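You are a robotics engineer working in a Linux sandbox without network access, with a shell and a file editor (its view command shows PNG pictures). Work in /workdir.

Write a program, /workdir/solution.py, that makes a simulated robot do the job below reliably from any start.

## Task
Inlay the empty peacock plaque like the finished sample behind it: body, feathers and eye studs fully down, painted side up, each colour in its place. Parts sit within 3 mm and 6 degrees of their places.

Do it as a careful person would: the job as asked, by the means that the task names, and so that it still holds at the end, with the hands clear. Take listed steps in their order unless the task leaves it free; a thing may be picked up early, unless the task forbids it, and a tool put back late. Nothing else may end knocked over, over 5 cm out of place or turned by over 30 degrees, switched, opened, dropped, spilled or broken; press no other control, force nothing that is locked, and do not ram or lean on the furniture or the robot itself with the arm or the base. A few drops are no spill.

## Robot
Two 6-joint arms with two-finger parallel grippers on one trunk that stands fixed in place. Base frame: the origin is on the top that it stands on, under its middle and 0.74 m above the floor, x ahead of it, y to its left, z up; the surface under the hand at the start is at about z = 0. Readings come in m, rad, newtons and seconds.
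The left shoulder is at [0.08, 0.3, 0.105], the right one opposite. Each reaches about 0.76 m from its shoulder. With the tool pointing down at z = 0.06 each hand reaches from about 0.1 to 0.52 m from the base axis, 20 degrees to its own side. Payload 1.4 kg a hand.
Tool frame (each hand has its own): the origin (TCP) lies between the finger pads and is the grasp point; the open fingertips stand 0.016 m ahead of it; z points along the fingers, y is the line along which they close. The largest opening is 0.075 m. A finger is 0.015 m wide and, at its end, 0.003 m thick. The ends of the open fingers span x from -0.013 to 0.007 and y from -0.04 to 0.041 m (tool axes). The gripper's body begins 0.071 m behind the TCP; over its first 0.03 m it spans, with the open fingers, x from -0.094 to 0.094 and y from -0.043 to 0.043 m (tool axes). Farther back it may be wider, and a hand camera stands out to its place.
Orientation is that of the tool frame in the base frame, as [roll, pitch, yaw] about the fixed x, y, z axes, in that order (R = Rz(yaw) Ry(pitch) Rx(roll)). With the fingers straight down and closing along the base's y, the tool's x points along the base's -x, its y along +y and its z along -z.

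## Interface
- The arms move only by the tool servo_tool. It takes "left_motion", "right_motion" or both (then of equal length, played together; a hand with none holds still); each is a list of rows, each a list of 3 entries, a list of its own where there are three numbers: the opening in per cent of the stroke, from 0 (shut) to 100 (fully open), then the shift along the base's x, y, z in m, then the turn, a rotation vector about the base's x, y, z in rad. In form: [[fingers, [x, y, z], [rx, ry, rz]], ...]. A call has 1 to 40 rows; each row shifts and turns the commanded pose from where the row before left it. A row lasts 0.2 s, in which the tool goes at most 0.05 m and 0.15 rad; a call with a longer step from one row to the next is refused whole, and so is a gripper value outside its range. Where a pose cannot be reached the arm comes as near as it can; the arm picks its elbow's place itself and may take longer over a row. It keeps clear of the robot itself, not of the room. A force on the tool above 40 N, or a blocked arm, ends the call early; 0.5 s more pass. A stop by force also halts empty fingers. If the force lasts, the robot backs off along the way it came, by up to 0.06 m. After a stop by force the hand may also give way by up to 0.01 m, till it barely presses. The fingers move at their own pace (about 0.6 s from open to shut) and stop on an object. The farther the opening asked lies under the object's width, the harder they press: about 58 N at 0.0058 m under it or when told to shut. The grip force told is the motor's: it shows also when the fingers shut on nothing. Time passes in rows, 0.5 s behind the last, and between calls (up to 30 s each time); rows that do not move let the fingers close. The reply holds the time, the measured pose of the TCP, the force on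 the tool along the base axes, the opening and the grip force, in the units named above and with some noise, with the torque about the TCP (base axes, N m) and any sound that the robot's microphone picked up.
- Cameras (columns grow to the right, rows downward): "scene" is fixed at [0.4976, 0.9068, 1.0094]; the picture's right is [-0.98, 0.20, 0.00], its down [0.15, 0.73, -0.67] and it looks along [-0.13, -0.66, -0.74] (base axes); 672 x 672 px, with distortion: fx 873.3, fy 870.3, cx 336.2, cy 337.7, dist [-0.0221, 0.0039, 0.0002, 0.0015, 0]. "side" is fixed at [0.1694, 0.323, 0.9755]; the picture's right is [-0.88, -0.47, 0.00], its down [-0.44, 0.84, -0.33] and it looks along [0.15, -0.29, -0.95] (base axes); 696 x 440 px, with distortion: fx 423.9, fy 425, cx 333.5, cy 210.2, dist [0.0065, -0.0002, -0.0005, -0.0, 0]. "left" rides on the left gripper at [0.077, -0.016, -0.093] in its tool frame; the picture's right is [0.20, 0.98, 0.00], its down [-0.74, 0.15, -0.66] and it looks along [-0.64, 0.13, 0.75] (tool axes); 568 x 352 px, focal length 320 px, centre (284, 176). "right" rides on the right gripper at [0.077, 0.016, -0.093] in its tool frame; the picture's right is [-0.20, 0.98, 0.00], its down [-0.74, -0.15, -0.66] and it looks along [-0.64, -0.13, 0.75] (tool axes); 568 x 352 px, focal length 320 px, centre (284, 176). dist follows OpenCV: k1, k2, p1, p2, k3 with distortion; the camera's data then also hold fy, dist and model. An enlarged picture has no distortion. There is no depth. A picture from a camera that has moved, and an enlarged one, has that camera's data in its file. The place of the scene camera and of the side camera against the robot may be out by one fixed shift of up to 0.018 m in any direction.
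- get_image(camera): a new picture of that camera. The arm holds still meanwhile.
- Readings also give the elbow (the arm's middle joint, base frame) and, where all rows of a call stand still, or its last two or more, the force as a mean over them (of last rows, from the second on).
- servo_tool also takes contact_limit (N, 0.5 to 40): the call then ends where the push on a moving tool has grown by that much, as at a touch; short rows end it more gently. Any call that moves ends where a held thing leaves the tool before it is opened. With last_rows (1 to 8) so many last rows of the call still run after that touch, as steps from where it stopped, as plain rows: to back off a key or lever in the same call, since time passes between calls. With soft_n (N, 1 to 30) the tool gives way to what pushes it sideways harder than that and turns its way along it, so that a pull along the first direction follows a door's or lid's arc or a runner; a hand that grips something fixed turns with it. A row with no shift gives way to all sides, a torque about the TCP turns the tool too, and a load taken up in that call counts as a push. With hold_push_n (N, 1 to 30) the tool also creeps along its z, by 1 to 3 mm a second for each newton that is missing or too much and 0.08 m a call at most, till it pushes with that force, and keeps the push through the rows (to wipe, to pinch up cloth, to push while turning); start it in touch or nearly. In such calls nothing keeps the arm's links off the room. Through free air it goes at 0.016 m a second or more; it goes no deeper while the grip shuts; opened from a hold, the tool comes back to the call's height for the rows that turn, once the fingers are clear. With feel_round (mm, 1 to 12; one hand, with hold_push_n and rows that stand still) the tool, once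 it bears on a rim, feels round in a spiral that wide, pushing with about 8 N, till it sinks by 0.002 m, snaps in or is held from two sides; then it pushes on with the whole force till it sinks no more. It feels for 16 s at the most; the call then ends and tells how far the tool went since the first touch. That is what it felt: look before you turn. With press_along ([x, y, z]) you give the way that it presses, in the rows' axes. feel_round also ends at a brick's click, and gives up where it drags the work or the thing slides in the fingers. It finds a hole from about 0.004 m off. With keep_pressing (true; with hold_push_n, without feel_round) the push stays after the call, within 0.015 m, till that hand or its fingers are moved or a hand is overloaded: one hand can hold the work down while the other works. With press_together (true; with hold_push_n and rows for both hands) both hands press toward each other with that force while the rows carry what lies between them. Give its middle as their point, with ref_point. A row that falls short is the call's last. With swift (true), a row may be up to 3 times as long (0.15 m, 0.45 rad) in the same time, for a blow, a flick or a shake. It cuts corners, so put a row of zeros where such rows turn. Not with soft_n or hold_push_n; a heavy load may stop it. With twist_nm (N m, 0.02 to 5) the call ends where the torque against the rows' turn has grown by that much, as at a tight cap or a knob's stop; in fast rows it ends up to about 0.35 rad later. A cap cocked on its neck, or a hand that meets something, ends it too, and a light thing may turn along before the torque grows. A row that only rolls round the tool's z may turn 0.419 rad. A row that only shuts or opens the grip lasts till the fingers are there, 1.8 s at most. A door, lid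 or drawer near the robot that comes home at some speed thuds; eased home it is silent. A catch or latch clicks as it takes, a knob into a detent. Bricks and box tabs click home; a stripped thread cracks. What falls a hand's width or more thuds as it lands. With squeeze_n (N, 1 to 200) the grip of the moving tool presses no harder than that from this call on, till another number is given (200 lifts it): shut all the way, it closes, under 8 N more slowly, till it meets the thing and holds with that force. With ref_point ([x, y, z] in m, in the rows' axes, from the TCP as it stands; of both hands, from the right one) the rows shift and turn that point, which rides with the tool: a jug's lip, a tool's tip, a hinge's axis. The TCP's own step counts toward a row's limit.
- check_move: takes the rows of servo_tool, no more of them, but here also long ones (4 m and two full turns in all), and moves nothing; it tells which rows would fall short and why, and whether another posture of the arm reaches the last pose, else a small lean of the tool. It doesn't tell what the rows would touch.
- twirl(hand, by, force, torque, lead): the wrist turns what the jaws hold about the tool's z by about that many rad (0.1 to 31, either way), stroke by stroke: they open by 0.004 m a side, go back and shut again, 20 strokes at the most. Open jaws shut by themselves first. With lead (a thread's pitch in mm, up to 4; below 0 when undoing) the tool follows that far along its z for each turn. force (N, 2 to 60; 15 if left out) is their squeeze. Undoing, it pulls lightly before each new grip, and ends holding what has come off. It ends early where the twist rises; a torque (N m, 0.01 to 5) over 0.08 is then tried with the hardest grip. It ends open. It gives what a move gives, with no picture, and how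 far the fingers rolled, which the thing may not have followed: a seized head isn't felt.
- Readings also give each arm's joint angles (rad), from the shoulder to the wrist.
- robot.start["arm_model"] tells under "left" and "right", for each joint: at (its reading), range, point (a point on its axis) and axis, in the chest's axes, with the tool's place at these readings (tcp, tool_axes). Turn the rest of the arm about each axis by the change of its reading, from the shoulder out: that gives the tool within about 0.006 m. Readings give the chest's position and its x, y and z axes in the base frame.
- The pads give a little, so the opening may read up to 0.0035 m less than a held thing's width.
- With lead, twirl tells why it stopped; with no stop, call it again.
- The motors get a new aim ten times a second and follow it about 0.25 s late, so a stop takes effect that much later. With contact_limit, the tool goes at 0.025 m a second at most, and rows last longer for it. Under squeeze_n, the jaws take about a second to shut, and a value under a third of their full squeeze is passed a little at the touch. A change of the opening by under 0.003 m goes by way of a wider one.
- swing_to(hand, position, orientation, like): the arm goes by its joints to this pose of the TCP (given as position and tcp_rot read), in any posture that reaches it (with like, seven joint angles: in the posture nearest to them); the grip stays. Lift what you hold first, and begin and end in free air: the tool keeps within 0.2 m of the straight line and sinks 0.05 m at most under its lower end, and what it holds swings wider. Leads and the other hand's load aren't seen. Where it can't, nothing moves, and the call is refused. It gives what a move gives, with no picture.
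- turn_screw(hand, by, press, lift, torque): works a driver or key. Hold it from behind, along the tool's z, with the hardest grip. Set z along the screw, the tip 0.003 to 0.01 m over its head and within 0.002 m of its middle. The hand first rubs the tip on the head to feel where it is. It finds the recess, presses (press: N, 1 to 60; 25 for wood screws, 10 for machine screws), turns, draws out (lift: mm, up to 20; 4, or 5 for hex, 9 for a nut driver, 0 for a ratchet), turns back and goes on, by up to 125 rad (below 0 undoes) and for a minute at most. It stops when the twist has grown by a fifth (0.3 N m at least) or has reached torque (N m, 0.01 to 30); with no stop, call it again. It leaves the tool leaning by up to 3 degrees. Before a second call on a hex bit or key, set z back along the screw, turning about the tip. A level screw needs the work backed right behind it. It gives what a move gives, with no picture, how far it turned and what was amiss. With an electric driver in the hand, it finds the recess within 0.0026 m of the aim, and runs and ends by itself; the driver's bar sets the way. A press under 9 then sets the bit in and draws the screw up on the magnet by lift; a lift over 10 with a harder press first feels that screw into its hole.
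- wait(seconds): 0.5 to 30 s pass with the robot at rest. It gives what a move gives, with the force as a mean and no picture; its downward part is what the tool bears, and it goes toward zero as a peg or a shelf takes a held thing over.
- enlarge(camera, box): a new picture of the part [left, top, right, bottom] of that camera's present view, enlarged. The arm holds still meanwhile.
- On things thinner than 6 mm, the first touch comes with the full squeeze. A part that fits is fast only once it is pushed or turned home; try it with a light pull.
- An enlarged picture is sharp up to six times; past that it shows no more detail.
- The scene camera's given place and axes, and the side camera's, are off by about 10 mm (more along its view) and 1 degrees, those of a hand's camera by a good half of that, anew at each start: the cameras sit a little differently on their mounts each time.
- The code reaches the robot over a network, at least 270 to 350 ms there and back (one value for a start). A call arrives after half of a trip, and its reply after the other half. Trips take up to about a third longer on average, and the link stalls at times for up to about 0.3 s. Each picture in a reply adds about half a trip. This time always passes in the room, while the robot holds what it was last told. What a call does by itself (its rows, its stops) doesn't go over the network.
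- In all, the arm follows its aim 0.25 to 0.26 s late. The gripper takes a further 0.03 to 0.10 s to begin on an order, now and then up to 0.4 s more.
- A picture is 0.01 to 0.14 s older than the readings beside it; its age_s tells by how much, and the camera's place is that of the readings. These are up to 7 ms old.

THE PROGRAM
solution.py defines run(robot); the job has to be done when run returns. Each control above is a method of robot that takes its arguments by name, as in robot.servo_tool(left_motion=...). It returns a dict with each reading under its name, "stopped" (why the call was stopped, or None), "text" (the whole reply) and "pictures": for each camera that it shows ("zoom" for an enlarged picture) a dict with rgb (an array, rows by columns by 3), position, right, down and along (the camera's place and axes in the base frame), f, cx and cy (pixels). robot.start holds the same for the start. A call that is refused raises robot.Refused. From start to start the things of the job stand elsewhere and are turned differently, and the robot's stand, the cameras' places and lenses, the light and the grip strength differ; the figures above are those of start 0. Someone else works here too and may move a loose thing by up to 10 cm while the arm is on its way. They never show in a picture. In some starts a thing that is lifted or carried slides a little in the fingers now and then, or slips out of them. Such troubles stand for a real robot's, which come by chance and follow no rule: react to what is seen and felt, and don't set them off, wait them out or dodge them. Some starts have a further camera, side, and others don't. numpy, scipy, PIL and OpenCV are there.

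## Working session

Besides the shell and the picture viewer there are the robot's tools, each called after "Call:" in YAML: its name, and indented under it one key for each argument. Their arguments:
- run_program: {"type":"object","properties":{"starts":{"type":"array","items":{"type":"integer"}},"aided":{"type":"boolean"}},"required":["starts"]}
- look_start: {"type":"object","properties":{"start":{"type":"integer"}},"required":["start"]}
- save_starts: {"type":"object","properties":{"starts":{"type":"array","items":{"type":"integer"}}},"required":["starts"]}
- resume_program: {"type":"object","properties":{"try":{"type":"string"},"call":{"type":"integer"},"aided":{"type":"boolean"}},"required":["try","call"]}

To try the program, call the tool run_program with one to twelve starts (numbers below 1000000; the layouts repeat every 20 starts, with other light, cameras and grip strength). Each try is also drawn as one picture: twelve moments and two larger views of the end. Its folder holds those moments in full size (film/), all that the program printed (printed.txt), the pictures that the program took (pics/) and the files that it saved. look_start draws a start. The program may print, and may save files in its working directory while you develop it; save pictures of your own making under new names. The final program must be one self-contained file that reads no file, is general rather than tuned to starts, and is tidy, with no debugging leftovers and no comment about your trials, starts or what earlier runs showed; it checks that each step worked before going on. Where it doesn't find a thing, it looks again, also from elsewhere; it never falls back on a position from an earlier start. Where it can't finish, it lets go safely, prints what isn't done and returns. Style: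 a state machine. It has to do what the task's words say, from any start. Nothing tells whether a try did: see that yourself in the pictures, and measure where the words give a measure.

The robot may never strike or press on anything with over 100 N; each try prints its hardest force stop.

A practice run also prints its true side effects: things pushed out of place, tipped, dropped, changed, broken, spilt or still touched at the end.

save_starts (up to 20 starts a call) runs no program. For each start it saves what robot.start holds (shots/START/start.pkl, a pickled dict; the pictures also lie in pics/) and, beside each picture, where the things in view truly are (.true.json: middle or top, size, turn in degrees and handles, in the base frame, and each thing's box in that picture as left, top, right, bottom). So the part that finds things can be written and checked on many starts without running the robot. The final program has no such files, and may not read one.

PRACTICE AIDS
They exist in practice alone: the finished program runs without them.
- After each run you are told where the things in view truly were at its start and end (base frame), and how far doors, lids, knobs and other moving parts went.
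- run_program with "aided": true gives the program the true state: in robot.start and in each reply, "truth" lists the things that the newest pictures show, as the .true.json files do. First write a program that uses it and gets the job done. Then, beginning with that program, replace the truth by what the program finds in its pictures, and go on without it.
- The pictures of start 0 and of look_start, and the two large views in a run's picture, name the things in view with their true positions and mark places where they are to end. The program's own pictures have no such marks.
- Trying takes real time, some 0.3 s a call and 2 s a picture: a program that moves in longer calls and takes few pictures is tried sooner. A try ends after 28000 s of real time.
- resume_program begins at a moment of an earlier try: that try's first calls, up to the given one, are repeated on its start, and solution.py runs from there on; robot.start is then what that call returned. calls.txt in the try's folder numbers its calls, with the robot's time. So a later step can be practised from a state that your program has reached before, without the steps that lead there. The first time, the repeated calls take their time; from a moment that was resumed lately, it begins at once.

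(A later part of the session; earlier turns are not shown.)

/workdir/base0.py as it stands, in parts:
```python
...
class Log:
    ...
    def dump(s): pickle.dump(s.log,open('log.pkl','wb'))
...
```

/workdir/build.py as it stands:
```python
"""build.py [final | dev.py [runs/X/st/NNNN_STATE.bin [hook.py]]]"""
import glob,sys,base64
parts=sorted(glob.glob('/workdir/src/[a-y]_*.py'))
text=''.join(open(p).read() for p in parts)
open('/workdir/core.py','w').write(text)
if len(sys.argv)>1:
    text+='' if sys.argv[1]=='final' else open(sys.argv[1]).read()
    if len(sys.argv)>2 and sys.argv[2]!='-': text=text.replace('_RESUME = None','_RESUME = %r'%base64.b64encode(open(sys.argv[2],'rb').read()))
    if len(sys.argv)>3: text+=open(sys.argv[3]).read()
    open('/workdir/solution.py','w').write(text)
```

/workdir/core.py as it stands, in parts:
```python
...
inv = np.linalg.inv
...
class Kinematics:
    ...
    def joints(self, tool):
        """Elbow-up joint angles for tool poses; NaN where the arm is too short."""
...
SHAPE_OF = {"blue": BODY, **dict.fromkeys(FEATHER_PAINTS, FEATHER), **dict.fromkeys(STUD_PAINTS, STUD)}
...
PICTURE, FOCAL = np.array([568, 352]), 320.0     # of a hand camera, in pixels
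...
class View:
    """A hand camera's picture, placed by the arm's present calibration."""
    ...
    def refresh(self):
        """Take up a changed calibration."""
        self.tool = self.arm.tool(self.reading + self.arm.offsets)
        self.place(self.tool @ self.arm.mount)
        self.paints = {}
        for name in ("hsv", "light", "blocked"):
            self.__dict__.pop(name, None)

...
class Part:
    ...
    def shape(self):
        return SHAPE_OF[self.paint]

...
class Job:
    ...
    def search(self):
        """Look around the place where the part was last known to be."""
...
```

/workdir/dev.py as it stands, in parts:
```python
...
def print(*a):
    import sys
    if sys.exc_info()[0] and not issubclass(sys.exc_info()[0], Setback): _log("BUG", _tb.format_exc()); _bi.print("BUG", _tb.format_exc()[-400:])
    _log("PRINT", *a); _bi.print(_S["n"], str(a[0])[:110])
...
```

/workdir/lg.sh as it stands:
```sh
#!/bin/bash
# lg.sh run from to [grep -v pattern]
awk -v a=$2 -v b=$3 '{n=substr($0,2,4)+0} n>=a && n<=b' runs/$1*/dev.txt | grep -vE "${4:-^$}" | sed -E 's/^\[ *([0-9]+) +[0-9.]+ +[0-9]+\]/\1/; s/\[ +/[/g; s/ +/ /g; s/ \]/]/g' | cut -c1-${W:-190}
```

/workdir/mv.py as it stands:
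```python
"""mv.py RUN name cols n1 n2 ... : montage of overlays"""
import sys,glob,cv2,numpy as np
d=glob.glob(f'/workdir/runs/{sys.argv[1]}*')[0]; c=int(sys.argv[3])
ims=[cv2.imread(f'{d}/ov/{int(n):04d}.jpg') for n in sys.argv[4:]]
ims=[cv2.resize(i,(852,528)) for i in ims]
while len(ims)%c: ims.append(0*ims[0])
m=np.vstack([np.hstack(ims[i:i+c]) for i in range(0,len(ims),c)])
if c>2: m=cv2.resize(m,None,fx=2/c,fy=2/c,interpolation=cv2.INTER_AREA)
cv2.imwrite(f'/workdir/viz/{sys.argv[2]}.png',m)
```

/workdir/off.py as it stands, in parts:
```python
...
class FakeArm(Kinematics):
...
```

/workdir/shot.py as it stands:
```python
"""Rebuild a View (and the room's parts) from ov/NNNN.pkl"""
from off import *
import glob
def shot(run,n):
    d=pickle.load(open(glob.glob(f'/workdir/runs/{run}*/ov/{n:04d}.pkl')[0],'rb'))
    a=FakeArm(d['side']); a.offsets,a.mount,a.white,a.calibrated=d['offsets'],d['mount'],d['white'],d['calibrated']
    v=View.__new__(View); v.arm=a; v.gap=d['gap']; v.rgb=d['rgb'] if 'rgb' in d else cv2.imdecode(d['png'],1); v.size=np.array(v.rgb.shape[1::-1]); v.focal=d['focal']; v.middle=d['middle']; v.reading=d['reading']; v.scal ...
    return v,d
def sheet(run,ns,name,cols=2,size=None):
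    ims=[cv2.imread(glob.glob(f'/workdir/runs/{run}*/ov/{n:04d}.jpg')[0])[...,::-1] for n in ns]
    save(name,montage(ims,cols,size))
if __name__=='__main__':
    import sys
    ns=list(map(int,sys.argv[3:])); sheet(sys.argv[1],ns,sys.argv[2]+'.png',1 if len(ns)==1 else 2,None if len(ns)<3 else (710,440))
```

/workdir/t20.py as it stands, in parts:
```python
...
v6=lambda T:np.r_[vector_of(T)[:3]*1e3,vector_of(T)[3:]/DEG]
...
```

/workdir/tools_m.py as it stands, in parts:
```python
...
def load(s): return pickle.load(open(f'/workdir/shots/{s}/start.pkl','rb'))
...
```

```bash
cd /workdir && cp final_030.py solution.py && W=230 ./lg.sh 032_start334 205 290 | head -170
```

```text
205 look l x1.0 q [-42. 28. -7. -24. -2. -88.]
205 fit rated purple [384.1 69.1 32.4 0.1 0.6 48.6] moved [0. -0. 0. -0.1 0. 0.1] s0.89 n171
205 fit sight_seat cream [310.1 -15.4 27.8 -0.2 0.4 0.6] moved [-2.4 0.9 -0.2 -0.2 0.4 -0.3] s0.93 n509
206 servo l 8 g0 [-0. 0.3 0.8] [-0. -0.1 -0.] -> [387.2 57. 64.] F [0.2 -0.7 -0.1] gap 39.5 rel [0.4 -0.8 13.9 -0.2 0.1 0.1] tips 10.9 
207 servo l 8 g0 [-0.7 0. 0.1] [0.2 0.1 -0.1] -> [386.4 56.9 64.6] F [0.3 -0.7 0.8] gap 39.5 rel [-0.1 -0.1 14.5 0. 0. -0.] tips 10.9 
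207 STATE INSERT 
208 servo l 5 g0 [-0.1 0.1 -6.5] [-0. -0.1 0.] -> [386.8 57.4 59.3] F [-0.4 0.2 0.4] gap 39.5 rel [0.5 -0.1 9.2 -0.1 0. -0.] tips 10.9 
209 servo l 7 g0 [-0.5 -0.4 -7.2] [0.1 0. 0.] -> [385.3 56.5 52.2] F [1.7 -0.9 0.2] gap 39.5 rel [-1.1 0.4 2.1 -0.2 0. -0.1] tips 10.9 
210 servo l 17 g0 [-2.7 0.9 -5.8] [0.2 0.6 -0.2] -> [385.9 57.3 49.8] F [-4.5 4. -0.3] gap 39.5 rel [0.1 0.4 -0.3 -0.3 -0.3 -0.3] tips 10.9 
210 STATE RELEASE 
211 servo l 2 g0 [2.3 -0. 3.7] [-0.2 -0.9 -0.2] -> [386.3 57.3 50.3] F [2. -2.3 1.8] gap 39.5 
212 servo l 3 g63 [0. 0. 0.] [0. 0. 0.] -> [385.8 57.2 49.8] F [1.6 -1.6 1.] gap 47.9 {'squeeze_n': 30.0} 
213 servo l 6 g63 [-0.5 0.5 55.] [-0. 0. 0.] -> [383.7 57.8 102.3] F [-0.7 0.8 -1.6] gap 47.9 
213 STATE CHECK 
214 look l x1.0 q [-43. 27. -14. -16. -1. -88.]
214 fit sight_seat cream [309.3 -16. 28. -0.1 0.5 0.4] moved [-3.2 0.3 0. -0.1 0.5 -0.5] s0.94 n674
214 seated feather [0.1 0.3 -0.4 -0.7 -0.1 0.1] True s0.92 n157
214 STATE CHOOSE missing {} known 13
214 STATE APPROACH feather 3 teal at [229.9 278.3 -1.6 -0.1 0.5 -115.4] seat left tilt 8 cost 2.9 goal [420.9 16.6 20. 0. 0. 16.8]
215 check every row is in reach
216 servo l 8 g75 [-141. 224.3 -19.5] [-4.8 3.7 15.9] -> [242. 282.9 86.7] F [1.8 -1. 2.2] gap 55.9 
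217 look l x1.0 q [-12. -23. 40. -18. -8. -103.]
217 det teal [229.6 277.3 -1.9 0. -0.2 -115.4] q130 
217 fit sight_loose teal [229.5 276.9 -2.3 0.1 -0.6 -115.6] moved [0.3 0.1 -0.4 0.3 -0.2 -0.2] s0.87 n135
218 check every row is in reach
218 STATE GRIP 
219 servo l 10 g75 [-3.2 -9. -39.1] [-0.9 -0.5 -0.3] -> [239.5 273.4 44.8] F [-0.2 0.5 0.5] gap 55.9 
220 servo l 4 g75 [-0.4 0.5 -17.2] [0.1 0. -0.3] -> [240.7 273.3 30.5] F [0.3 0.1 0.8] gap 55.9 
221 servo l 7 g75 [0. 0. 0.] [-0. -0. -0.] -> [239.6 273.6 28.7] F [0.1 -0.4 -0.8] gap 55.9 
222 look l x1.0 q [-14. -21. 53. -33. -9. -101.]
222 fit sight_loose teal [229.3 275.2 -2.3 -0.1 -1.7 -116.4] moved [1.7 0.5 0. 0.7 -0.6 -0.8] s0.80 n133
223 servo l 3 g0 [0. 0. 0.] [0. 0. 0.] -> [239.5 273.3 28.6] F [-1.2 0.2 -0.2] gap 40.3 {'squeeze_n': 30.0} 
224 servo l 4 g0 [-0.3 0.1 20.] [-0. 0. -0.] -> [238.4 273.5 46.6] F [-0.2 0.7 -1.8] gap 40.3 
224 STATE CARRY 
225 servo l 3 g0 [-0.4 0.1 31.2] [-0. 0. -0.] -> [237.8 274.2 77.7] F [-0.2 0.1 -1.4] gap 40.3 
226 servo l 25 g0 [183.5 -271.2 1.8] [-0.1 -1. 133.1] -> [424.7 4.7 84.] F [5.6 -4.4 3.] gap 40.3 
227 servo l 9 g0 [-3.3 -1.7 -13.5] [-0. 0. 0.2] -> [418.7 1.4 67.1] F [-1.9 2.1 -1.2] gap 40.3 
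228 servo l 8 g0 [2.2 1.3 2.8] [-0.4 -0.3 -0.2] -> [420.8 1.7 70.6] F [-2.7 2. -1.] gap 40.3 
228 STATE ALIGN 
229 look l x1.0 q [-37. 46. -39. -15. 5. 55.]
229 fit rated teal [420.7 15.8 35.9 0.8 -1.2 17.] moved [1.1 0.8 -1.4 0.3 -1.1 0.2] s0.79 n118
229 fit rated teal [424.2 16.4 48.5 4.5 -28.9 16.6] moved [-4.5 0.3 9.2 -0.3 -0.3 0.1] s0.55 n82
229 fit rated teal [421. 15.9 35.6 0.5 -1.6 17.] moved [-6.1 0.7 -2. -0.1 12.8 0.1] s0.80 n118
229 fit rated teal [420.9 15.9 35.7 0.6 -1.4 17.] moved [1.3 0.8 -1.6 0.2 -1.3 0.2] s0.80 n118
229 fit rated teal [420.7 15.8 35.9 0.8 -1.2 17.] moved [8.3 0.9 0.7 0.5 -15.4 0.3] s0.80 n119
229 fit rated teal [420.6 15.8 36. 0.8 -1. 17.] moved [14.6 1. 4.5 0.7 -29.6 0.5] s0.78 n116
229 fit rated teal [423. 16.5 33. 1.3 -11. 16.9] moved [-10.8 0.7 1.9 -0.8 17.8 0.] s0.47 n75
229 fit rated teal [421.1 15.9 35.5 0.4 -1.7 17.] moved [-5.3 0.7 3.8 -0.2 12.8 0.1] s0.80 n119
229 fit rated teal [420.9 15.9 35.7 0.5 -1.4 17.] moved [0.6 0.8 4.3 0.1 -1.3 0.2] s0.79 n117
229 fit rated teal [420.8 15.8 35.8 0.6 -1.3 17.] moved [6.3 0.9 6.2 0.3 -15.5 0.3] s0.80 n118
229 fit rated teal [416.6 14.9 28.9 -4. 18.8 17.6] moved [10.9 1.3 1.2 -1.3 -9.3 0.8] s0.45 n87
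229 fit sight_seat cream [310.8 -14.7 27.6 -0.3 -0. 0.3] moved [-1.7 1.5 -0.4 -0.3 -0. -0.5] s0.92 n265
230 servo l 9 g0 [-1.2 1.3 -2.1] [-1.1 1. -0.7] -> [420.5 2.9 70.] F [-3.6 2.5 -1.5] gap 40.3 rel [0.8 -0.5 15.5 -0.1 -0. 0.] tips 13.3 
231 servo l 8 g0 [-0.7 0.1 -1.2] [0.1 0. -0.] -> [420.1 3.2 67.6] F [-5.9 4.1 -1.8] gap 40.3 rel [0.5 -0. 13.1 -0.1 -0.1 -0.1] tips 13.3 
231 STATE INSERT 
232 servo l 4 g0 [-0.4 -0.3 -5.1] [0.1 0.1 0.1] -> [418.6 3.3 60.1] F [1.5 -2.4 1.1] gap 40.3 rel [-1.1 0.8 5.7 0.4 0.2 -0.1] tips 13.3 
233 servo l 9 g0 [1.1 -0.3 -3.6] [-0.3 -0.3 0.1] -> [420. 3.4 58.2] F [0. -1.8 1.5] gap 40.3 rel [0.4 0.3 3.7 -0.3 -0.1 0.] tips 13.3 
234 servo l 18 g0 [-1.8 1.9 -9.3] [0.6 0.6 -0.1] -> [420. 3.4 57.2] F [-2. 1.2 1.5] gap 40.3 rel [0.5 0.1 2.6 -0.7 -0.3 0.2] tips 13.3 
234 STATE RELEASE 
235 servo l 3 g0 [0.8 -0.9 6.7] [-0.8 -0.7 0.2] -> [420. 3.2 58.1] F [3.2 -2.3 1.8] gap 40.3 
236 servo l 3 g64 [0. 0. 0.] [0. 0. 0.] -> [419.8 3.5 57.3] F [0.5 -0.5 0.4] gap 48.3 {'squeeze_n': 30.0} 
237 servo l 6 g64 [-0.6 0.5 55.] [0. -0. -0.] -> [418.4 5.2 112.9] F [-4.4 2.7 -2.3] gap 48.3 
237 STATE CHECK 
238 look l x1.0 q [-36. 46. -48. -6. 3. 54.]
238 fit sight_seat cream [311.8 -14.7 27.1 -0.2 -0.1 0.5] moved [-0.7 1.6 -0.9 -0.2 -0.1 -0.4] s0.97 n299
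238 seated feather [-4.2 -1.3 4.1 -10. 5.7 1.] False s0.96 n139
238 PRINT the teal part is not down in the seat of feather 3
238 STATE CHOOSE missing {} known 13
238 STATE APPROACH None teal at [416.7 15. 23.4 -11. 4.1 17.4] stage left tilt 8 cost 6.6 goal [387.5 305. 0. 0. 0. 0.]
239 servo l 3 g75 [-3.7 11.4 -2.3] [-8.9 1.5 0.2] -> [415.2 16.8 107.3] F [-3.9 2.1 -2.2] gap 56.2 
240 look l x1.0 q [-32. 38. -31. -18. -5. 52.]
240 fit sight_loose teal [416.4 15.4 23.2 -10.6 4.5 17.8] moved [-0.2 0.5 -0.1 0.5 0.3 0.4] s0.95 n136
240 STATE GRIP 
241 servo l 9 g75 [4.6 -8.9 -30.9] [-0.4 -0.2 0.3] -> [420.2 6.2 77.4] F [2. -1.9 1.3] gap 56.2 
242 servo l 8 g75 [-0.3 1.4 -0.8] [0.4 0.4 -0.1] -> [419.1 8.2 74.9] F [2.6 -0.4 0.8] gap 56.2 
243 servo l 5 g75 [0.9 -0.4 -18.5] [-0. -0.2 -0.] -> [420.2 8. 59.5] F [2.4 -0.5 0.4] gap 56.2 
244 servo l 7 g75 [0. 0. 0.] [-0. -0. -0.] -> [419.1 8.5 56.9] F [-0.8 -0.3 -1.4] gap 56.2 
245 look l x1.0 q [-33. 39. -22. -29. -5. 53.]
245 fit sight_loose teal [415.3 14.5 23.2 -10.4 4.3 17.6] moved [-1.4 -0.5 -0.3 0.1 -0.2 -0.2] s0.95 n145
246 servo l 3 g0 [0. 0. 0.] [0. 0. 0.] -> [419.5 8.4 58.8] F [-1.5 1. 0.7] gap 40.3 {'squeeze_n': 30.0} 
247 servo l 4 g0 [-0.2 0.1 20.] [0. -0. 0.] -> [418.8 8.1 75.9] F [-1.2 1.2 -1.7] gap 40.3 
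247 STATE CARRY 
248 servo l 2 g0 [-0.1 0.1 9.9] [0. -0. -0.] -> [419.6 8.4 89.8] F [-2.7 1.6 -1.1] gap 40.3 
249 servo l 13 g0 [-23.5 290. -10.2] [12.6 -5.3 -17.1] -> [397.5 296.7 78.7] F [3. -0.2 0.] gap 40.3 
250 servo l 11 g0 [-0.9 1.7 -36.1] [0.2 -0.4 0.] -> [395.3 299.8 42.7] F [-2.7 0.5 -0.3] gap 40.3 
250 STATE SET_DOWN 
251 look l x1.0 q [0. 16. 15. -41. -1. 1.]
251 fit rated teal [390.4 307. 8. 1.8 -2.5 -1.2] moved [4.6 1.1 -1.3 1.6 -2.1 -1.3] s0.81 n120
251 fit rated teal [393.7 306.3 20.4 1. -29.8 -1.6] moved [-2.2 0.3 8.9 0.2 -0.7 -1.8] s0.58 n88
251 fit rated teal [390.9 306.9 7.6 1.3 -3. -1.3] moved [-3. 0.9 -2.3 0.8 11.7 -1.6] s0.80 n122
251 fit rated teal [390.7 307. 7.7 1.6 -2.8 -1.3] moved [4.9 1. -1.5 1.3 -2.4 -1.4] s0.82 n122
251 fit rated teal [390.5 307. 7.9 1.7 -2.6 -1.3] moved [12.2 1. 1.1 1.6 -16.5 -1.1] s0.82 n121
251 fit rated teal [387.3 305.7 10.5 -1.5 -0.6 -0.] moved [14.9 -0.2 6.2 -1.7 -28.8 -0.4] s0.90 n137
251 fit rated teal [401.6 306.2 4.5 -0.8 -19.1 3.9] moved [-0.9 0.2 -3.3 -0.1 10. 3.9] s0.29 n49
251 fit rated teal [390.9 306.9 7.5 1.3 -3. -1.3] moved [-2.2 1. 3.5 0.8 11.7 -1.6] s0.81 n124
251 fit rated teal [390.8 306.9 7.7 1.4 -2.9 -1.3] moved [4.2 1. 4.3 1.1 -2.5 -1.4] s0.80 n122
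251 fit rated teal [390.6 307. 7.8 1.6 -2.7 -1.3] moved [10.2 1.1 6.6 1.5 -16.6 -1.1] s0.81 n120
251 fit rated teal [381.8 306.4 1.6 -1.7 30.3 -0.] moved [10.7 0.5 0.6 -1.8 2.1 -0.5] s0.35 n73
252 servo l 8 g0 [-0.1 -2.2 -4.5] [1.5 0.5 0.1] -> [396. 297.4 39.5] F [3.1 -0.3 0.8] gap 40.3 
253 servo l 7 g0 [-4.8 0. -14.3] [-0. 1.3 0.1] -> [391.5 297.3 29.] F [-0.4 -0.4 2.1] gap 40.3 
254 servo l 1 g0 [-0.3 -0.1 2.8] [0. -0.5 0.] -> [391.5 297.1 29.3] F [3.4 0.4 1.8] gap 40.3 
255 servo l 3 g64 [0. 0. 0.] [0. 0. 0.] -> [391.3 297. 28.7] F [0.9 0.1 1.6] gap 48.3 {'squeeze_n': 30.0} 
256 servo l 6 g64 [-0.7 0. 55.1] [0. -0. -0.] -> [387.4 297.3 78.1] F [0.8 -0.3 -1.] gap 48.3 
256 STATE CHOOSE missing {} known 13
256 STATE APPROACH feather 3 teal at [387.5 305. 0. 0. 0. 0.] seat left tilt 8 cost 0.4 goal [420.9 16.6 20. 0. 0. 16.8]
257 servo l 2 g75 [0.1 1.1 7.3] [-1.5 -1.5 -0.3] -> [388.3 298.8 86.1] F [-2.7 -0.2 0.4] gap 56.2 
258 look l x1.0 q [-0. 12. 9. -32. -0. 1.]
258 det teal [383.5 305.4 -3.6 0.3 0. -0.2] q112 
258 fit sight_loose teal [383.9 305.6 -4.2 0.7 -0.2 -0.6] moved [0.4 0.2 -0.6 0.4 -0.2 -0.3] s0.86 n128
258 STATE GRIP 
259 servo l 9 g75 [3.6 -0.2 -39.4] [0.4 -0.4 -0.6] -> [393.3 297.9 49.8] F [-1.7 -0.5 0.2] gap 56.2 
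260 servo l 8 g75 [-1.1 0.5 -2.5] [0.3 0.2 -0.] -> [391.7 298.6 47.] F [0.1 -1. 0.6] gap 56.2 
261 servo l 5 g75 [0.5 -0. -20.3] [0.1 0.2 0.] -> [393.7 298.2 29.5] F [-0.1 0.5 0.5] gap 56.2 
262 servo l 7 g75 [0. 0. 0.] [-0. -0. -0.] -> [392.7 299.8 26.7] F [0.1 -0.7 -0.4] gap 56.2 
263 look l x1.0 q [-0. 16. 18. -45. 0. 0.]
263 fit sight_loose teal [385. 305.4 -4.5 1.6 -0.8 -0.6] moved [1.2 -0.2 -0.3 0.9 -0.6 -0.] s0.79 n131
264 servo l 3 g0 [0. 0. 0.] [0. 0. 0.] -> [392.4 299. 26.9] F [0.8 0.3 0.] gap 40.3 {'squeeze_n': 30.0} 
265 servo l 4 g0 [-0.3 0. 20.] [0. -0. 0.] -> [391.3 298.8 43.8] F [-0.4 0.3 -1.1] gap 40.3 
265 STATE CARRY 
266 servo l 4 g0 [-0.6 0. 42.6] [-0. -0. -0.] -> [391.7 298.3 85.2] F [0.9 -0.1 -0.7] gap 40.3 
267 servo l 14 g0 [29.9 -294.9 1.9] [-4. 1.6 17.2] -> [420.1 3. 93.7] F [-2.7 3.1 -1.4] gap 40.3 
268 servo l 10 g0 [1.7 0.3 -23.6] [0.5 0.6 0.3] -> [422.6 4.1 68.4] F [-9.8 7.1 -2.] gap 40.3 
268 STATE ALIGN 
269 look l x1.0 q [-37. 46. -38. -15. 5. 55.]
269 fit rated teal [421.3 18.1 36.1 0.8 -0.3 17.9] moved [0.4 0.7 0.2 0.1 -0.3 0.8] s0.80 n111
269 fit rated teal [425.5 18.7 48. 3.5 -27.8 17.4] moved [-4. 0.2 10.3 -1. 0.8 0.7] s0.56 n83
269 fit rated teal [421.5 18.1 36. 0.6 -0.5 18.] moved [-6.4 0.7 -0.1 0.1 13.8 0.7] s0.79 n112
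269 fit rated teal [421.3 18.1 36.1 0.8 -0.3 18.] moved [0.4 0.7 0.2 0.1 -0.4 0.8] s0.80 n111
269 fit rated teal [421.1 18. 36.3 0.9 -0.1 17.9] moved [6.9 0.7 2. 0.1 -14.5 1.] s0.83 n116
269 fit rated teal [421. 18. 36.4 1. 0.1 17.9] moved [12.9 0.8 5.3 0.1 -28.7 1.2] s0.81 n113
269 fit rated teal [425.1 18.6 45.3 2.8 -22.8 17.7] moved [-3.4 0.3 13.6 -0.9 5.8 0.8] s0.49 n69
269 fit rated teal [421.6 18.1 35.9 0.5 -0.6 18.] moved [-5.6 0.7 5.8 0. 13.7 0.7] s0.79 n112
269 fit rated teal [421.4 18.1 36. 0.7 -0.3 18.] moved [-0.2 0.7 6. 0.1 -0.4 0.9] s0.79 n111
269 fit rated teal [421.3 18. 36.2 0.8 -0.2 17.9] moved [4.9 0.8 7.5 0. -14.6 1.] s0.81 n113
269 fit rated teal [418.1 17.5 28.3 -3.6 20.6 18.9] moved [10.6 1.1 1.6 -1.6 -7.8 1.8] s0.49 n96
269 fit sight_seat cream [311.2 -13.9 27.1 -0.2 -0. 0.5] moved [-1.2 2.3 -0.9 -0.2 -0. -0.3] s0.93 n260
270 servo l 9 g0 [-1.9 0.3 -2.4] [-1. 0.1 -1.4] -> [421.9 5.2 62.6] F [-0.4 0. -0.6] gap 40.3 rel [1.3 0.6 10.6 0.3 0.1 0.3] tips 11.2 
271 servo l 8 g0 [-1. -0.6 2.7] [-0.2 -0.2 -0.3] -> [421.2 4. 69.3] F [-2.8 1.5 -1.5] gap 40.3 rel [0.4 -0.6 17.3 -0.1 -0.1 -0.] tips 11.2 
272 servo l 8 g0 [-0.3 0.2 -2.] [0. 0. 0.] -> [420.4 5.6 66.5] F [-7.2 4.9 -2.4] gap 40.3 rel [-0. 1.2 14.5 -0. 0.1 0.] tips 11.2 
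273 servo l 8 g0 [0.2 -0.7 -0.3] [0. -0.1 -0.] -> [420.3 4.4 67.4] F [-1.3 2. -0.6] gap 40.3 rel [-0.4 -0. 15.4 -0.1 0.1 -0.] tips 11.2 
273 STATE INSERT 
274 servo l 5 g0 [0.5 -0.1 -7.4] [0.1 -0.1 0.] -> [420.7 3.6 57.1] F [2.5 -1.3 1.1] gap 40.3 rel [-0.2 -0.6 5.1 0.2 -0.1 -0.2] tips 11.2 
275 servo l 9 g0 [0.1 0.8 -3.1] [-0.2 -0. 0.2] -> [421. 4.2 56.5] F [2.7 -1.9 1.5] gap 40.3 rel [0.3 -0.3 4.4 -0.2 -0.2 -0.] tips 11.2 
276 servo l 18 g0 [-0.9 0.2 -9.9] [0.6 0.3 -0.2] -> [422.8 5.4 51.7] F [6.9 -5.5 3.5] gap 40.3 rel [2.4 0.3 -0.4 -0.4 -0.6 -0.2] tips 11.2 
276 STATE RELEASE 
277 servo l 2 g0 [2.7 0.3 3.6] [-0.5 -0.8 -0.2] -> [423.5 5.6 52.1] F [3. -2.3 0.4] gap 40.3 
278 servo l 3 g64 [0. 0. 0.] [0. 0. 0.] -> [423.5 4. 51.8] F [0.3 0.1 1.] gap 48.3 {'squeeze_n': 30.0} 
279 servo l 6 g64 [-0.6 0.5 55.] [0. -0. -0.] -> [422.2 6.1 105.7] F [-3.6 2. -2.2] gap 48.3 
279 STATE CHECK 
280 look l x1.0 q [-36. 46. -46. -9. 5. 53.]
280 fit sight_seat cream [311.7 -15.6 26.8 -0.1 -0.1 0.5] moved [-0.8 0.7 -1.2 -0.1 -0.1 -0.4] s0.97 n266
280 seated feather [-0.2 -0.6 0.4 -1.1 0.9 0.9] True s0.97 n111
280 STATE CHOOSE missing {} known 13
280 STATE APPROACH feather 4 green at [133.5 -197.1 0.6 -0.1 0.5 -76.3] drag left tilt 11 cost 11.9 goal [163.5 -145.1 0.6 -0.1 0.5 -76.3]
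281 servo l 9 g0 [-285.5 -194.4 -13.7] [-11.6 12.3 -3.9] -> [137.5 -191.9 90.3] F [1.4 -2.6 0.3] gap 0.0 
282 look l x1.0 q [-74. 42. -33. -21. -6. 89.]
282 det green [134. -200.2 3.2 -0.7 0.3 -76.3] q237 
282 det pink [278.1 -309.4 1.8 -0.2 0.3 -0.] q170 
282 det pink [491.6 -293.8 0.4 -0.1 0.1 0.] q120 
282 det orange [502.2 -353.6 -0.9 -0. -0. -0.] q51 
282 fit sight_loose green [133.8 -200.3 3.5 -1.1 0.3 -76.4] moved [0. -0.2 0.3 -0.3 -0.2 -0.1] s0.93 n230
283 check every row is in reach
283 STATE DRAG 
284 servo l 9 g0 [-9.1 -17.9 -29.1] [-1.6 0.5 -0.] -> [129.1 -208.5 63.6] F [-0.1 -0.7 0.1] gap 0.0 
285 servo l 5 g0 [-0.7 -1.5 -22.4] [0.7 -0.1 -0.2] -> [127.3 -209.1 43.7] F [0.4 0. 0.9] gap 0.0 
286 servo l 7 g0 [0. 0. 0.] [-0. -0. -0.] -> [127. -209.4 41.2] F [0.3 -0.7 0.5] gap 0.0 
287 servo l 3 g9 [0. 0. 0.] [0. 0. 0.] -> [127.5 -210.5 43.3] F [0.5 -2.9 2.1] gap 5.7 {'squeeze_n': 30.0} 
288 servo l 9 g9 [31.4 54.9 -0.7] [0. -0.3 0.] -> [156.2 -159.1 42.9] F [0.8 -1.9 2.5] gap 6.1 
288 STATE UNHOOK 
289 servo l 3 g9 [-3.5 -5. 4.4] [-1.1 0.7 -0.3] -> [154.3 -159.2 43.2] F [-1.3 3.6 -1.1] gap 6.1 
```

```bash
cd /workdir && cmp solution.py final_030.py && python3 mv.py 032_start334 g334b 2 222 229 238 251 263 269 && cat off.py && cat slides.py && ls runs | sed -E 's/_start.*//' | sort | uniq -c | tr '\n' ' '; ls -d runs/*/ov | wc -l
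```

```text
import pickle, time, numpy as np, cv2
from core import *
from tools_m import save, montage, load, truth
np.set_printoptions(precision=2,suppress=True,linewidth=170)
class FakeArm(Kinematics):
    def __init__(s,side):
        super().__init__(side); s.white=np.ones(3); s.calibrated=False
def views_of(run):
    L=pickle.load(open(f'/workdir/runs/{run}/log.pkl','rb'))
    arms={'left':FakeArm(1),'right':FakeArm(-1)}; out=[]; gap={'left':.075,'right':.075}
    for n,k,o in L:
        for h in gap:
            if isinstance(o,dict) and h+'_finger_gap' in o: gap[h]=o[h+'_finger_gap']
        if n in('get_image','enlarge') and k['camera'] in arms:
            h=k['camera']; out.append((h,n,View(arms[h],list(o['pictures'].values())[0],gap[h])))
    return arms,out
def draw(view,items,gain=1.0,up=1,blocked=True):
    im=np.clip(view.rgb*float(gain),0,255).astype('u1')
    if up>1: im=cv2.resize(im,None,fx=up,fy=up,interpolation=cv2.INTER_CUBIC)
    if blocked:
        cs,_=cv2.findContours(view.blocked.astype('u1'),cv2.RETR_LIST,cv2.CHAIN_APPROX_SIMPLE)
        cv2.drawContours(im,[c*up for c in cs],-1,(255,255,0),1)
    for it in items:
        shape,pose=it[:2]; col=it[2] if len(it)>2 else (255,0,255)
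        p=shape.edges(apply(inv(pose),view.eye))[0]
        for u in (view.project(apply(pose,p))+.5)*up-.5:
            if 0<=u[0]<im.shape[1]-1 and 0<=u[1]<im.shape[0]-1: im[int(round(u[1])),int(round(u[0]))]=col
    return im
def v6(T): v=vector_of(T); return np.r_[v[:3]*1e3,v[3:]/DEG]
def calibrated(run,nmax=99,which=None):
    arms,V=views_of(run); S=[]
    for i,(h,n,v) in enumerate(V):
        if n=='get_image' and (which is None or i in which):
            f=find_plaque(v,shift(0.317,0.08,PLAQUE_TOP),0.15)
            if f.good and f.count>200: S.append((v,v.relative(f)))
    A=[a for a in arms.values() if any(v.arm is a for v,_ in S)]
    pl,m=calibrate(A,S,{},shift(0.317,0.08,PLAQUE_TOP))
    pl,m=calibrate(A,S,{a:fit_fingers([v for v,_ in S if v.arm is a]) for a in A},pl)
    for a in A:
        c=np.median(np.vstack([v.rgb[v.paint('cream')>.5] for v,_ in S if v.arm is a]),0); w=CREAM/c; a.white=w/w[1]; a.calibrated=True
    for h,n,v in V: v.refresh()
    return arms,V,pl
import glob,re,sys,numpy as np
for d in sorted(glob.glob(sys.argv[1])):
    out=[]
    for l in open(d+'/dev.txt'):
        m=re.search(r'^\[ *(\d+).*fit sight_held (\w+) \[.*?\] moved \[(.*?)\] s([\d.]+) n(\d+)',l)
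        if m:
            v=np.array(m[3].split(),float)
            if np.linalg.norm(v[:3])>5 or np.linalg.norm(v[3:])>6: out.append(f"{m[1]} {m[2]} {v.round().astype(int).tolist()} s{m[4]}")
    print(d[5:],len(out),out[:5])
      1 002       4 003       1 004       1 005       1 006       1 007       2 008       1 009       4 010       2 011       1 012       4 013       5 014       1 017       4 018       1 019       4 020       1 021       1 022       1 023       4 024       8 025       4 026      10 027       6 028      10 029      10 030      10 031       1 032 59
```

View /workdir/viz/g334b.png

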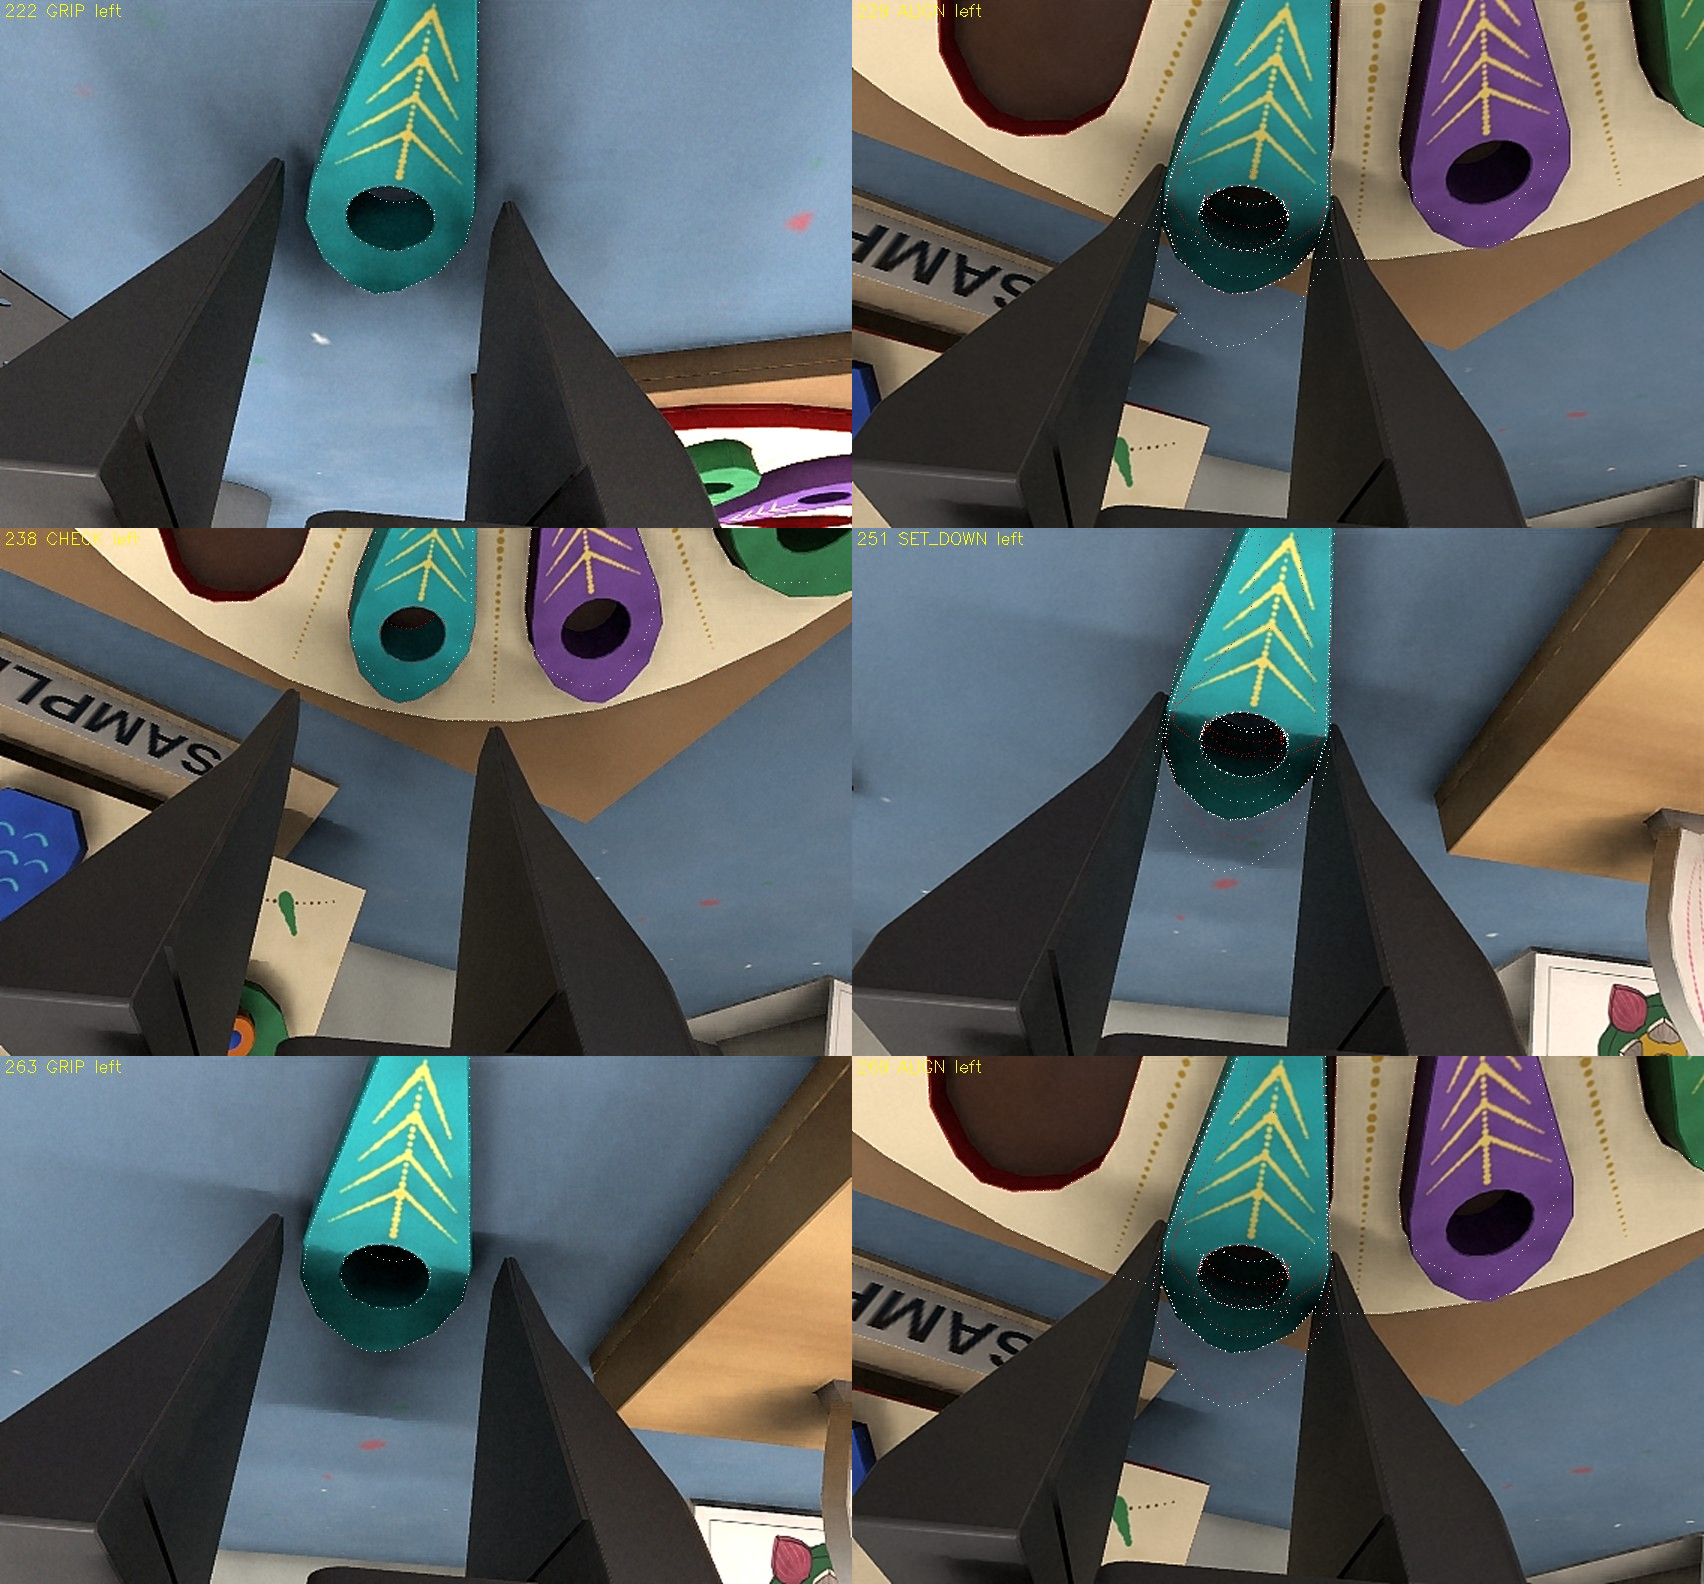

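```bash
cd /workdir && cat t20.py | head -40; cat > ds.py <<'E'
"""dataset of insertions: ALIGN view, prior in_hand, and the in_hand implied by the seated part"""
from off import *
import core, io, zlib, glob, re, os
class Dummy: pass
def raw(f):
    arms={"left":FakeArm(1),"right":FakeArm(-1)}
    class U(pickle.Unpickler):
        def persistent_load(s,k): return {**arms,**vars(core)}[k]
    d=U(io.BytesIO(zlib.decompress(open(f,'rb').read()))).load()
    for a,v in zip(arms.values(),d["arms"]): vars(a).update(v)
    return d
def view_of(f):
    d=pickle.load(open(f,'rb')); a=FakeArm(d['side']); a.offsets,a.mount,a.white,a.calibrated=d['offsets'],d['mount'],d['white'],d['calibrated']
    v=View.__new__(View); v.arm=a; v.gap=d['gap']; v.rgb=cv2.imdecode(d['png'],1); v.size=np.array(v.rgb.shape[1::-1]); v.focal=d['focal']; v.middle=d['middle']
    v.reading=d['reading']; v.scale=v.focal/FOCAL; v.robot=d['robot']; v.refresh(); return v,d
if __name__=='__main__':
    out=[]
    for r in sorted(glob.glob('runs/*/st')):
        r=r[:-3]
        if int(r[5:8])<18: continue
        last=None; rel=None; state=None
        for l in open(r+'/dev.txt'):
            m=re.match(r'\[ *(\d+) ',l)
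            if not m: continue
            n=int(m[1])
            if 'STATE' in l:
                state=l.split('STATE')[1].split()[0]
                if state=='RELEASE': rel=n
                if state=='GRIP': last=rel=None; inserts=0
                if state=='INSERT': inserts=locals().get('inserts',0)+1
            if ' look ' in l and state=='ALIGN': last=n
            if ' look ' in l and state=='GRIP': gl=n
            if ' seated ' in l and state=='CHECK' and last and rel:
                m=re.search(r'seated (\w+) \[(.*?)\] (\w+)',l)
                if not m: continue
                d=raw(f'{r}/st/{rel:04d}_RELEASE.bin'); j=d['job']; a=j['arm']
                tool=a.tool(a.joints(a.told)+a.offsets)
                err=np.array(m[2].split(),float)
                out.append(dict(run=r,n=last,grip=locals().get('gl'),shape=m[1],paint=j['part'].paint,down=m[3]=='True',err=err,tool=tool,target=j['target'],in_hand=j['in_hand'],inserts=inserts))
                last=None
    pickle.dump(out,open('ds.pkl','wb')); print(len(out))
    for p in SHAPE_OF:
        R=np.array([v6(inv(o['target'])@o['tool']@o['in_hand']) for o in out if o['paint']==p and o['down']])
        print(p,len(R),'fail',sum(o['paint']==p and not o['down'] for o in out),'mean',R.mean(0),'sd',R.std(0))
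E
python3 build.py >/dev/null; python3 ds.py
```

```text
from shot import *
import re,core
def looks(run,state):
    st='';out=[]
    for l in open(glob.glob(f'runs/{run}*/dev.txt')[0]):
        m=re.search(r'STATE (\w+)',l)
        if m: st=m[1]
        if st==state and ' look ' in l: out.append(int(l[1:5]))
    return out
v6=lambda T:np.r_[vector_of(T)[:3]*1e3,vector_of(T)[3:]/DEG]
np.set_printoptions(precision=2,suppress=True,linewidth=200)
if __name__=='__main__':
  res={}
  for run in ('010_start103','010_start104','010_start106'):
    for n in looks(run,'CHECK'):
        v,d=shot(run,n)
        if d['paint'] not in STUD_PAINTS: continue
        me=[p for p in d['parts'] if p[3]][0]
        host=min([p for p in d['parts'] if p[0] in FEATHER_PAINTS and p[2]],key=lambda p:norm(p[1][:2,3]-me[1][:2,3]))
        oth=[(SHAPE_OF[p[0]],p[1]) for p in d['parts'] if p is not host and p is not me]+[(PLAQUE_FACE,d['plaque']@shift(0,0,-POCKET_DEPTH))]
        f=fit_pose([v],FEATHER,host[0],host[1],LANDMARK_SPREAD,oth+[(STUD,me[1])],10)
        f=fit_pose([v],FEATHER,host[0],f.pose,LANDMARK_SPREAD,oth+[(STUD,f.pose)],3)
        T=f.pose@turn('z',math.atan2(*apply(inv(f.pose),v.eye)[1::-1]))
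        row=[]
        for r in (10,):
            S=STUD
            g=fit_pose([v],S,me[0],T,[5*MM]*3+[.3*DEG,.3*DEG,1e-4],oth+[(FEATHER,f.pose)],6)
            e=v6(inv(T)@g.pose); row.append(f"{e[:3]} s{g.support:.2f} n{g.count}")
        print(run[-3:],n,f"x{v.scale:.1f} eye",apply(inv(T),v.eye)[[0,2]].round(3)*1e3,f"F s{f.support:.2f} n{f.count} sd",np.sqrt(np.diag(f.covariance))[:3]*1e3,*row)
539
blue 41 fail 0 mean [-0.2   0.04  0.1  -0.1  -0.02 -0.09] sd [0.87 0.71 1.18 0.29 0.18 0.23]
green 80 fail 3 mean [-0.15 -0.18 -0.02 -0.16  0.01 -0.02] sd [0.79 0.84 0.85 0.26 0.26 0.24]
teal 81 fail 1 mean [-0.24 -0.26 -0.23 -0.11 -0.06 -0.02] sd [0.82 0.76 0.74 0.22 0.27 0.24]
purple 82 fail 0 mean [ 0.03 -0.03 -0.14 -0.05 -0.   -0.02] sd [0.75 0.89 0.84 0.31 0.22 0.26]
pink 84 fail 0 mean [-0.05  0.14  1.41 -0.01  0.02 -0.07] sd [1.   0.81 1.22 0.25 0.34 0.25]
orange 84 fail 0 mean [ 0.1   0.06  2.06  0.02  0.04 -0.08] sd [0.87 0.91 1.71 0.32 0.33 0.25]
yellow 83 fail 0 mean [-0.34  0.03  1.8  -0.02  0.06 -0.11] sd [0.81 0.9  1.4  0.33 0.28 0.22]
```

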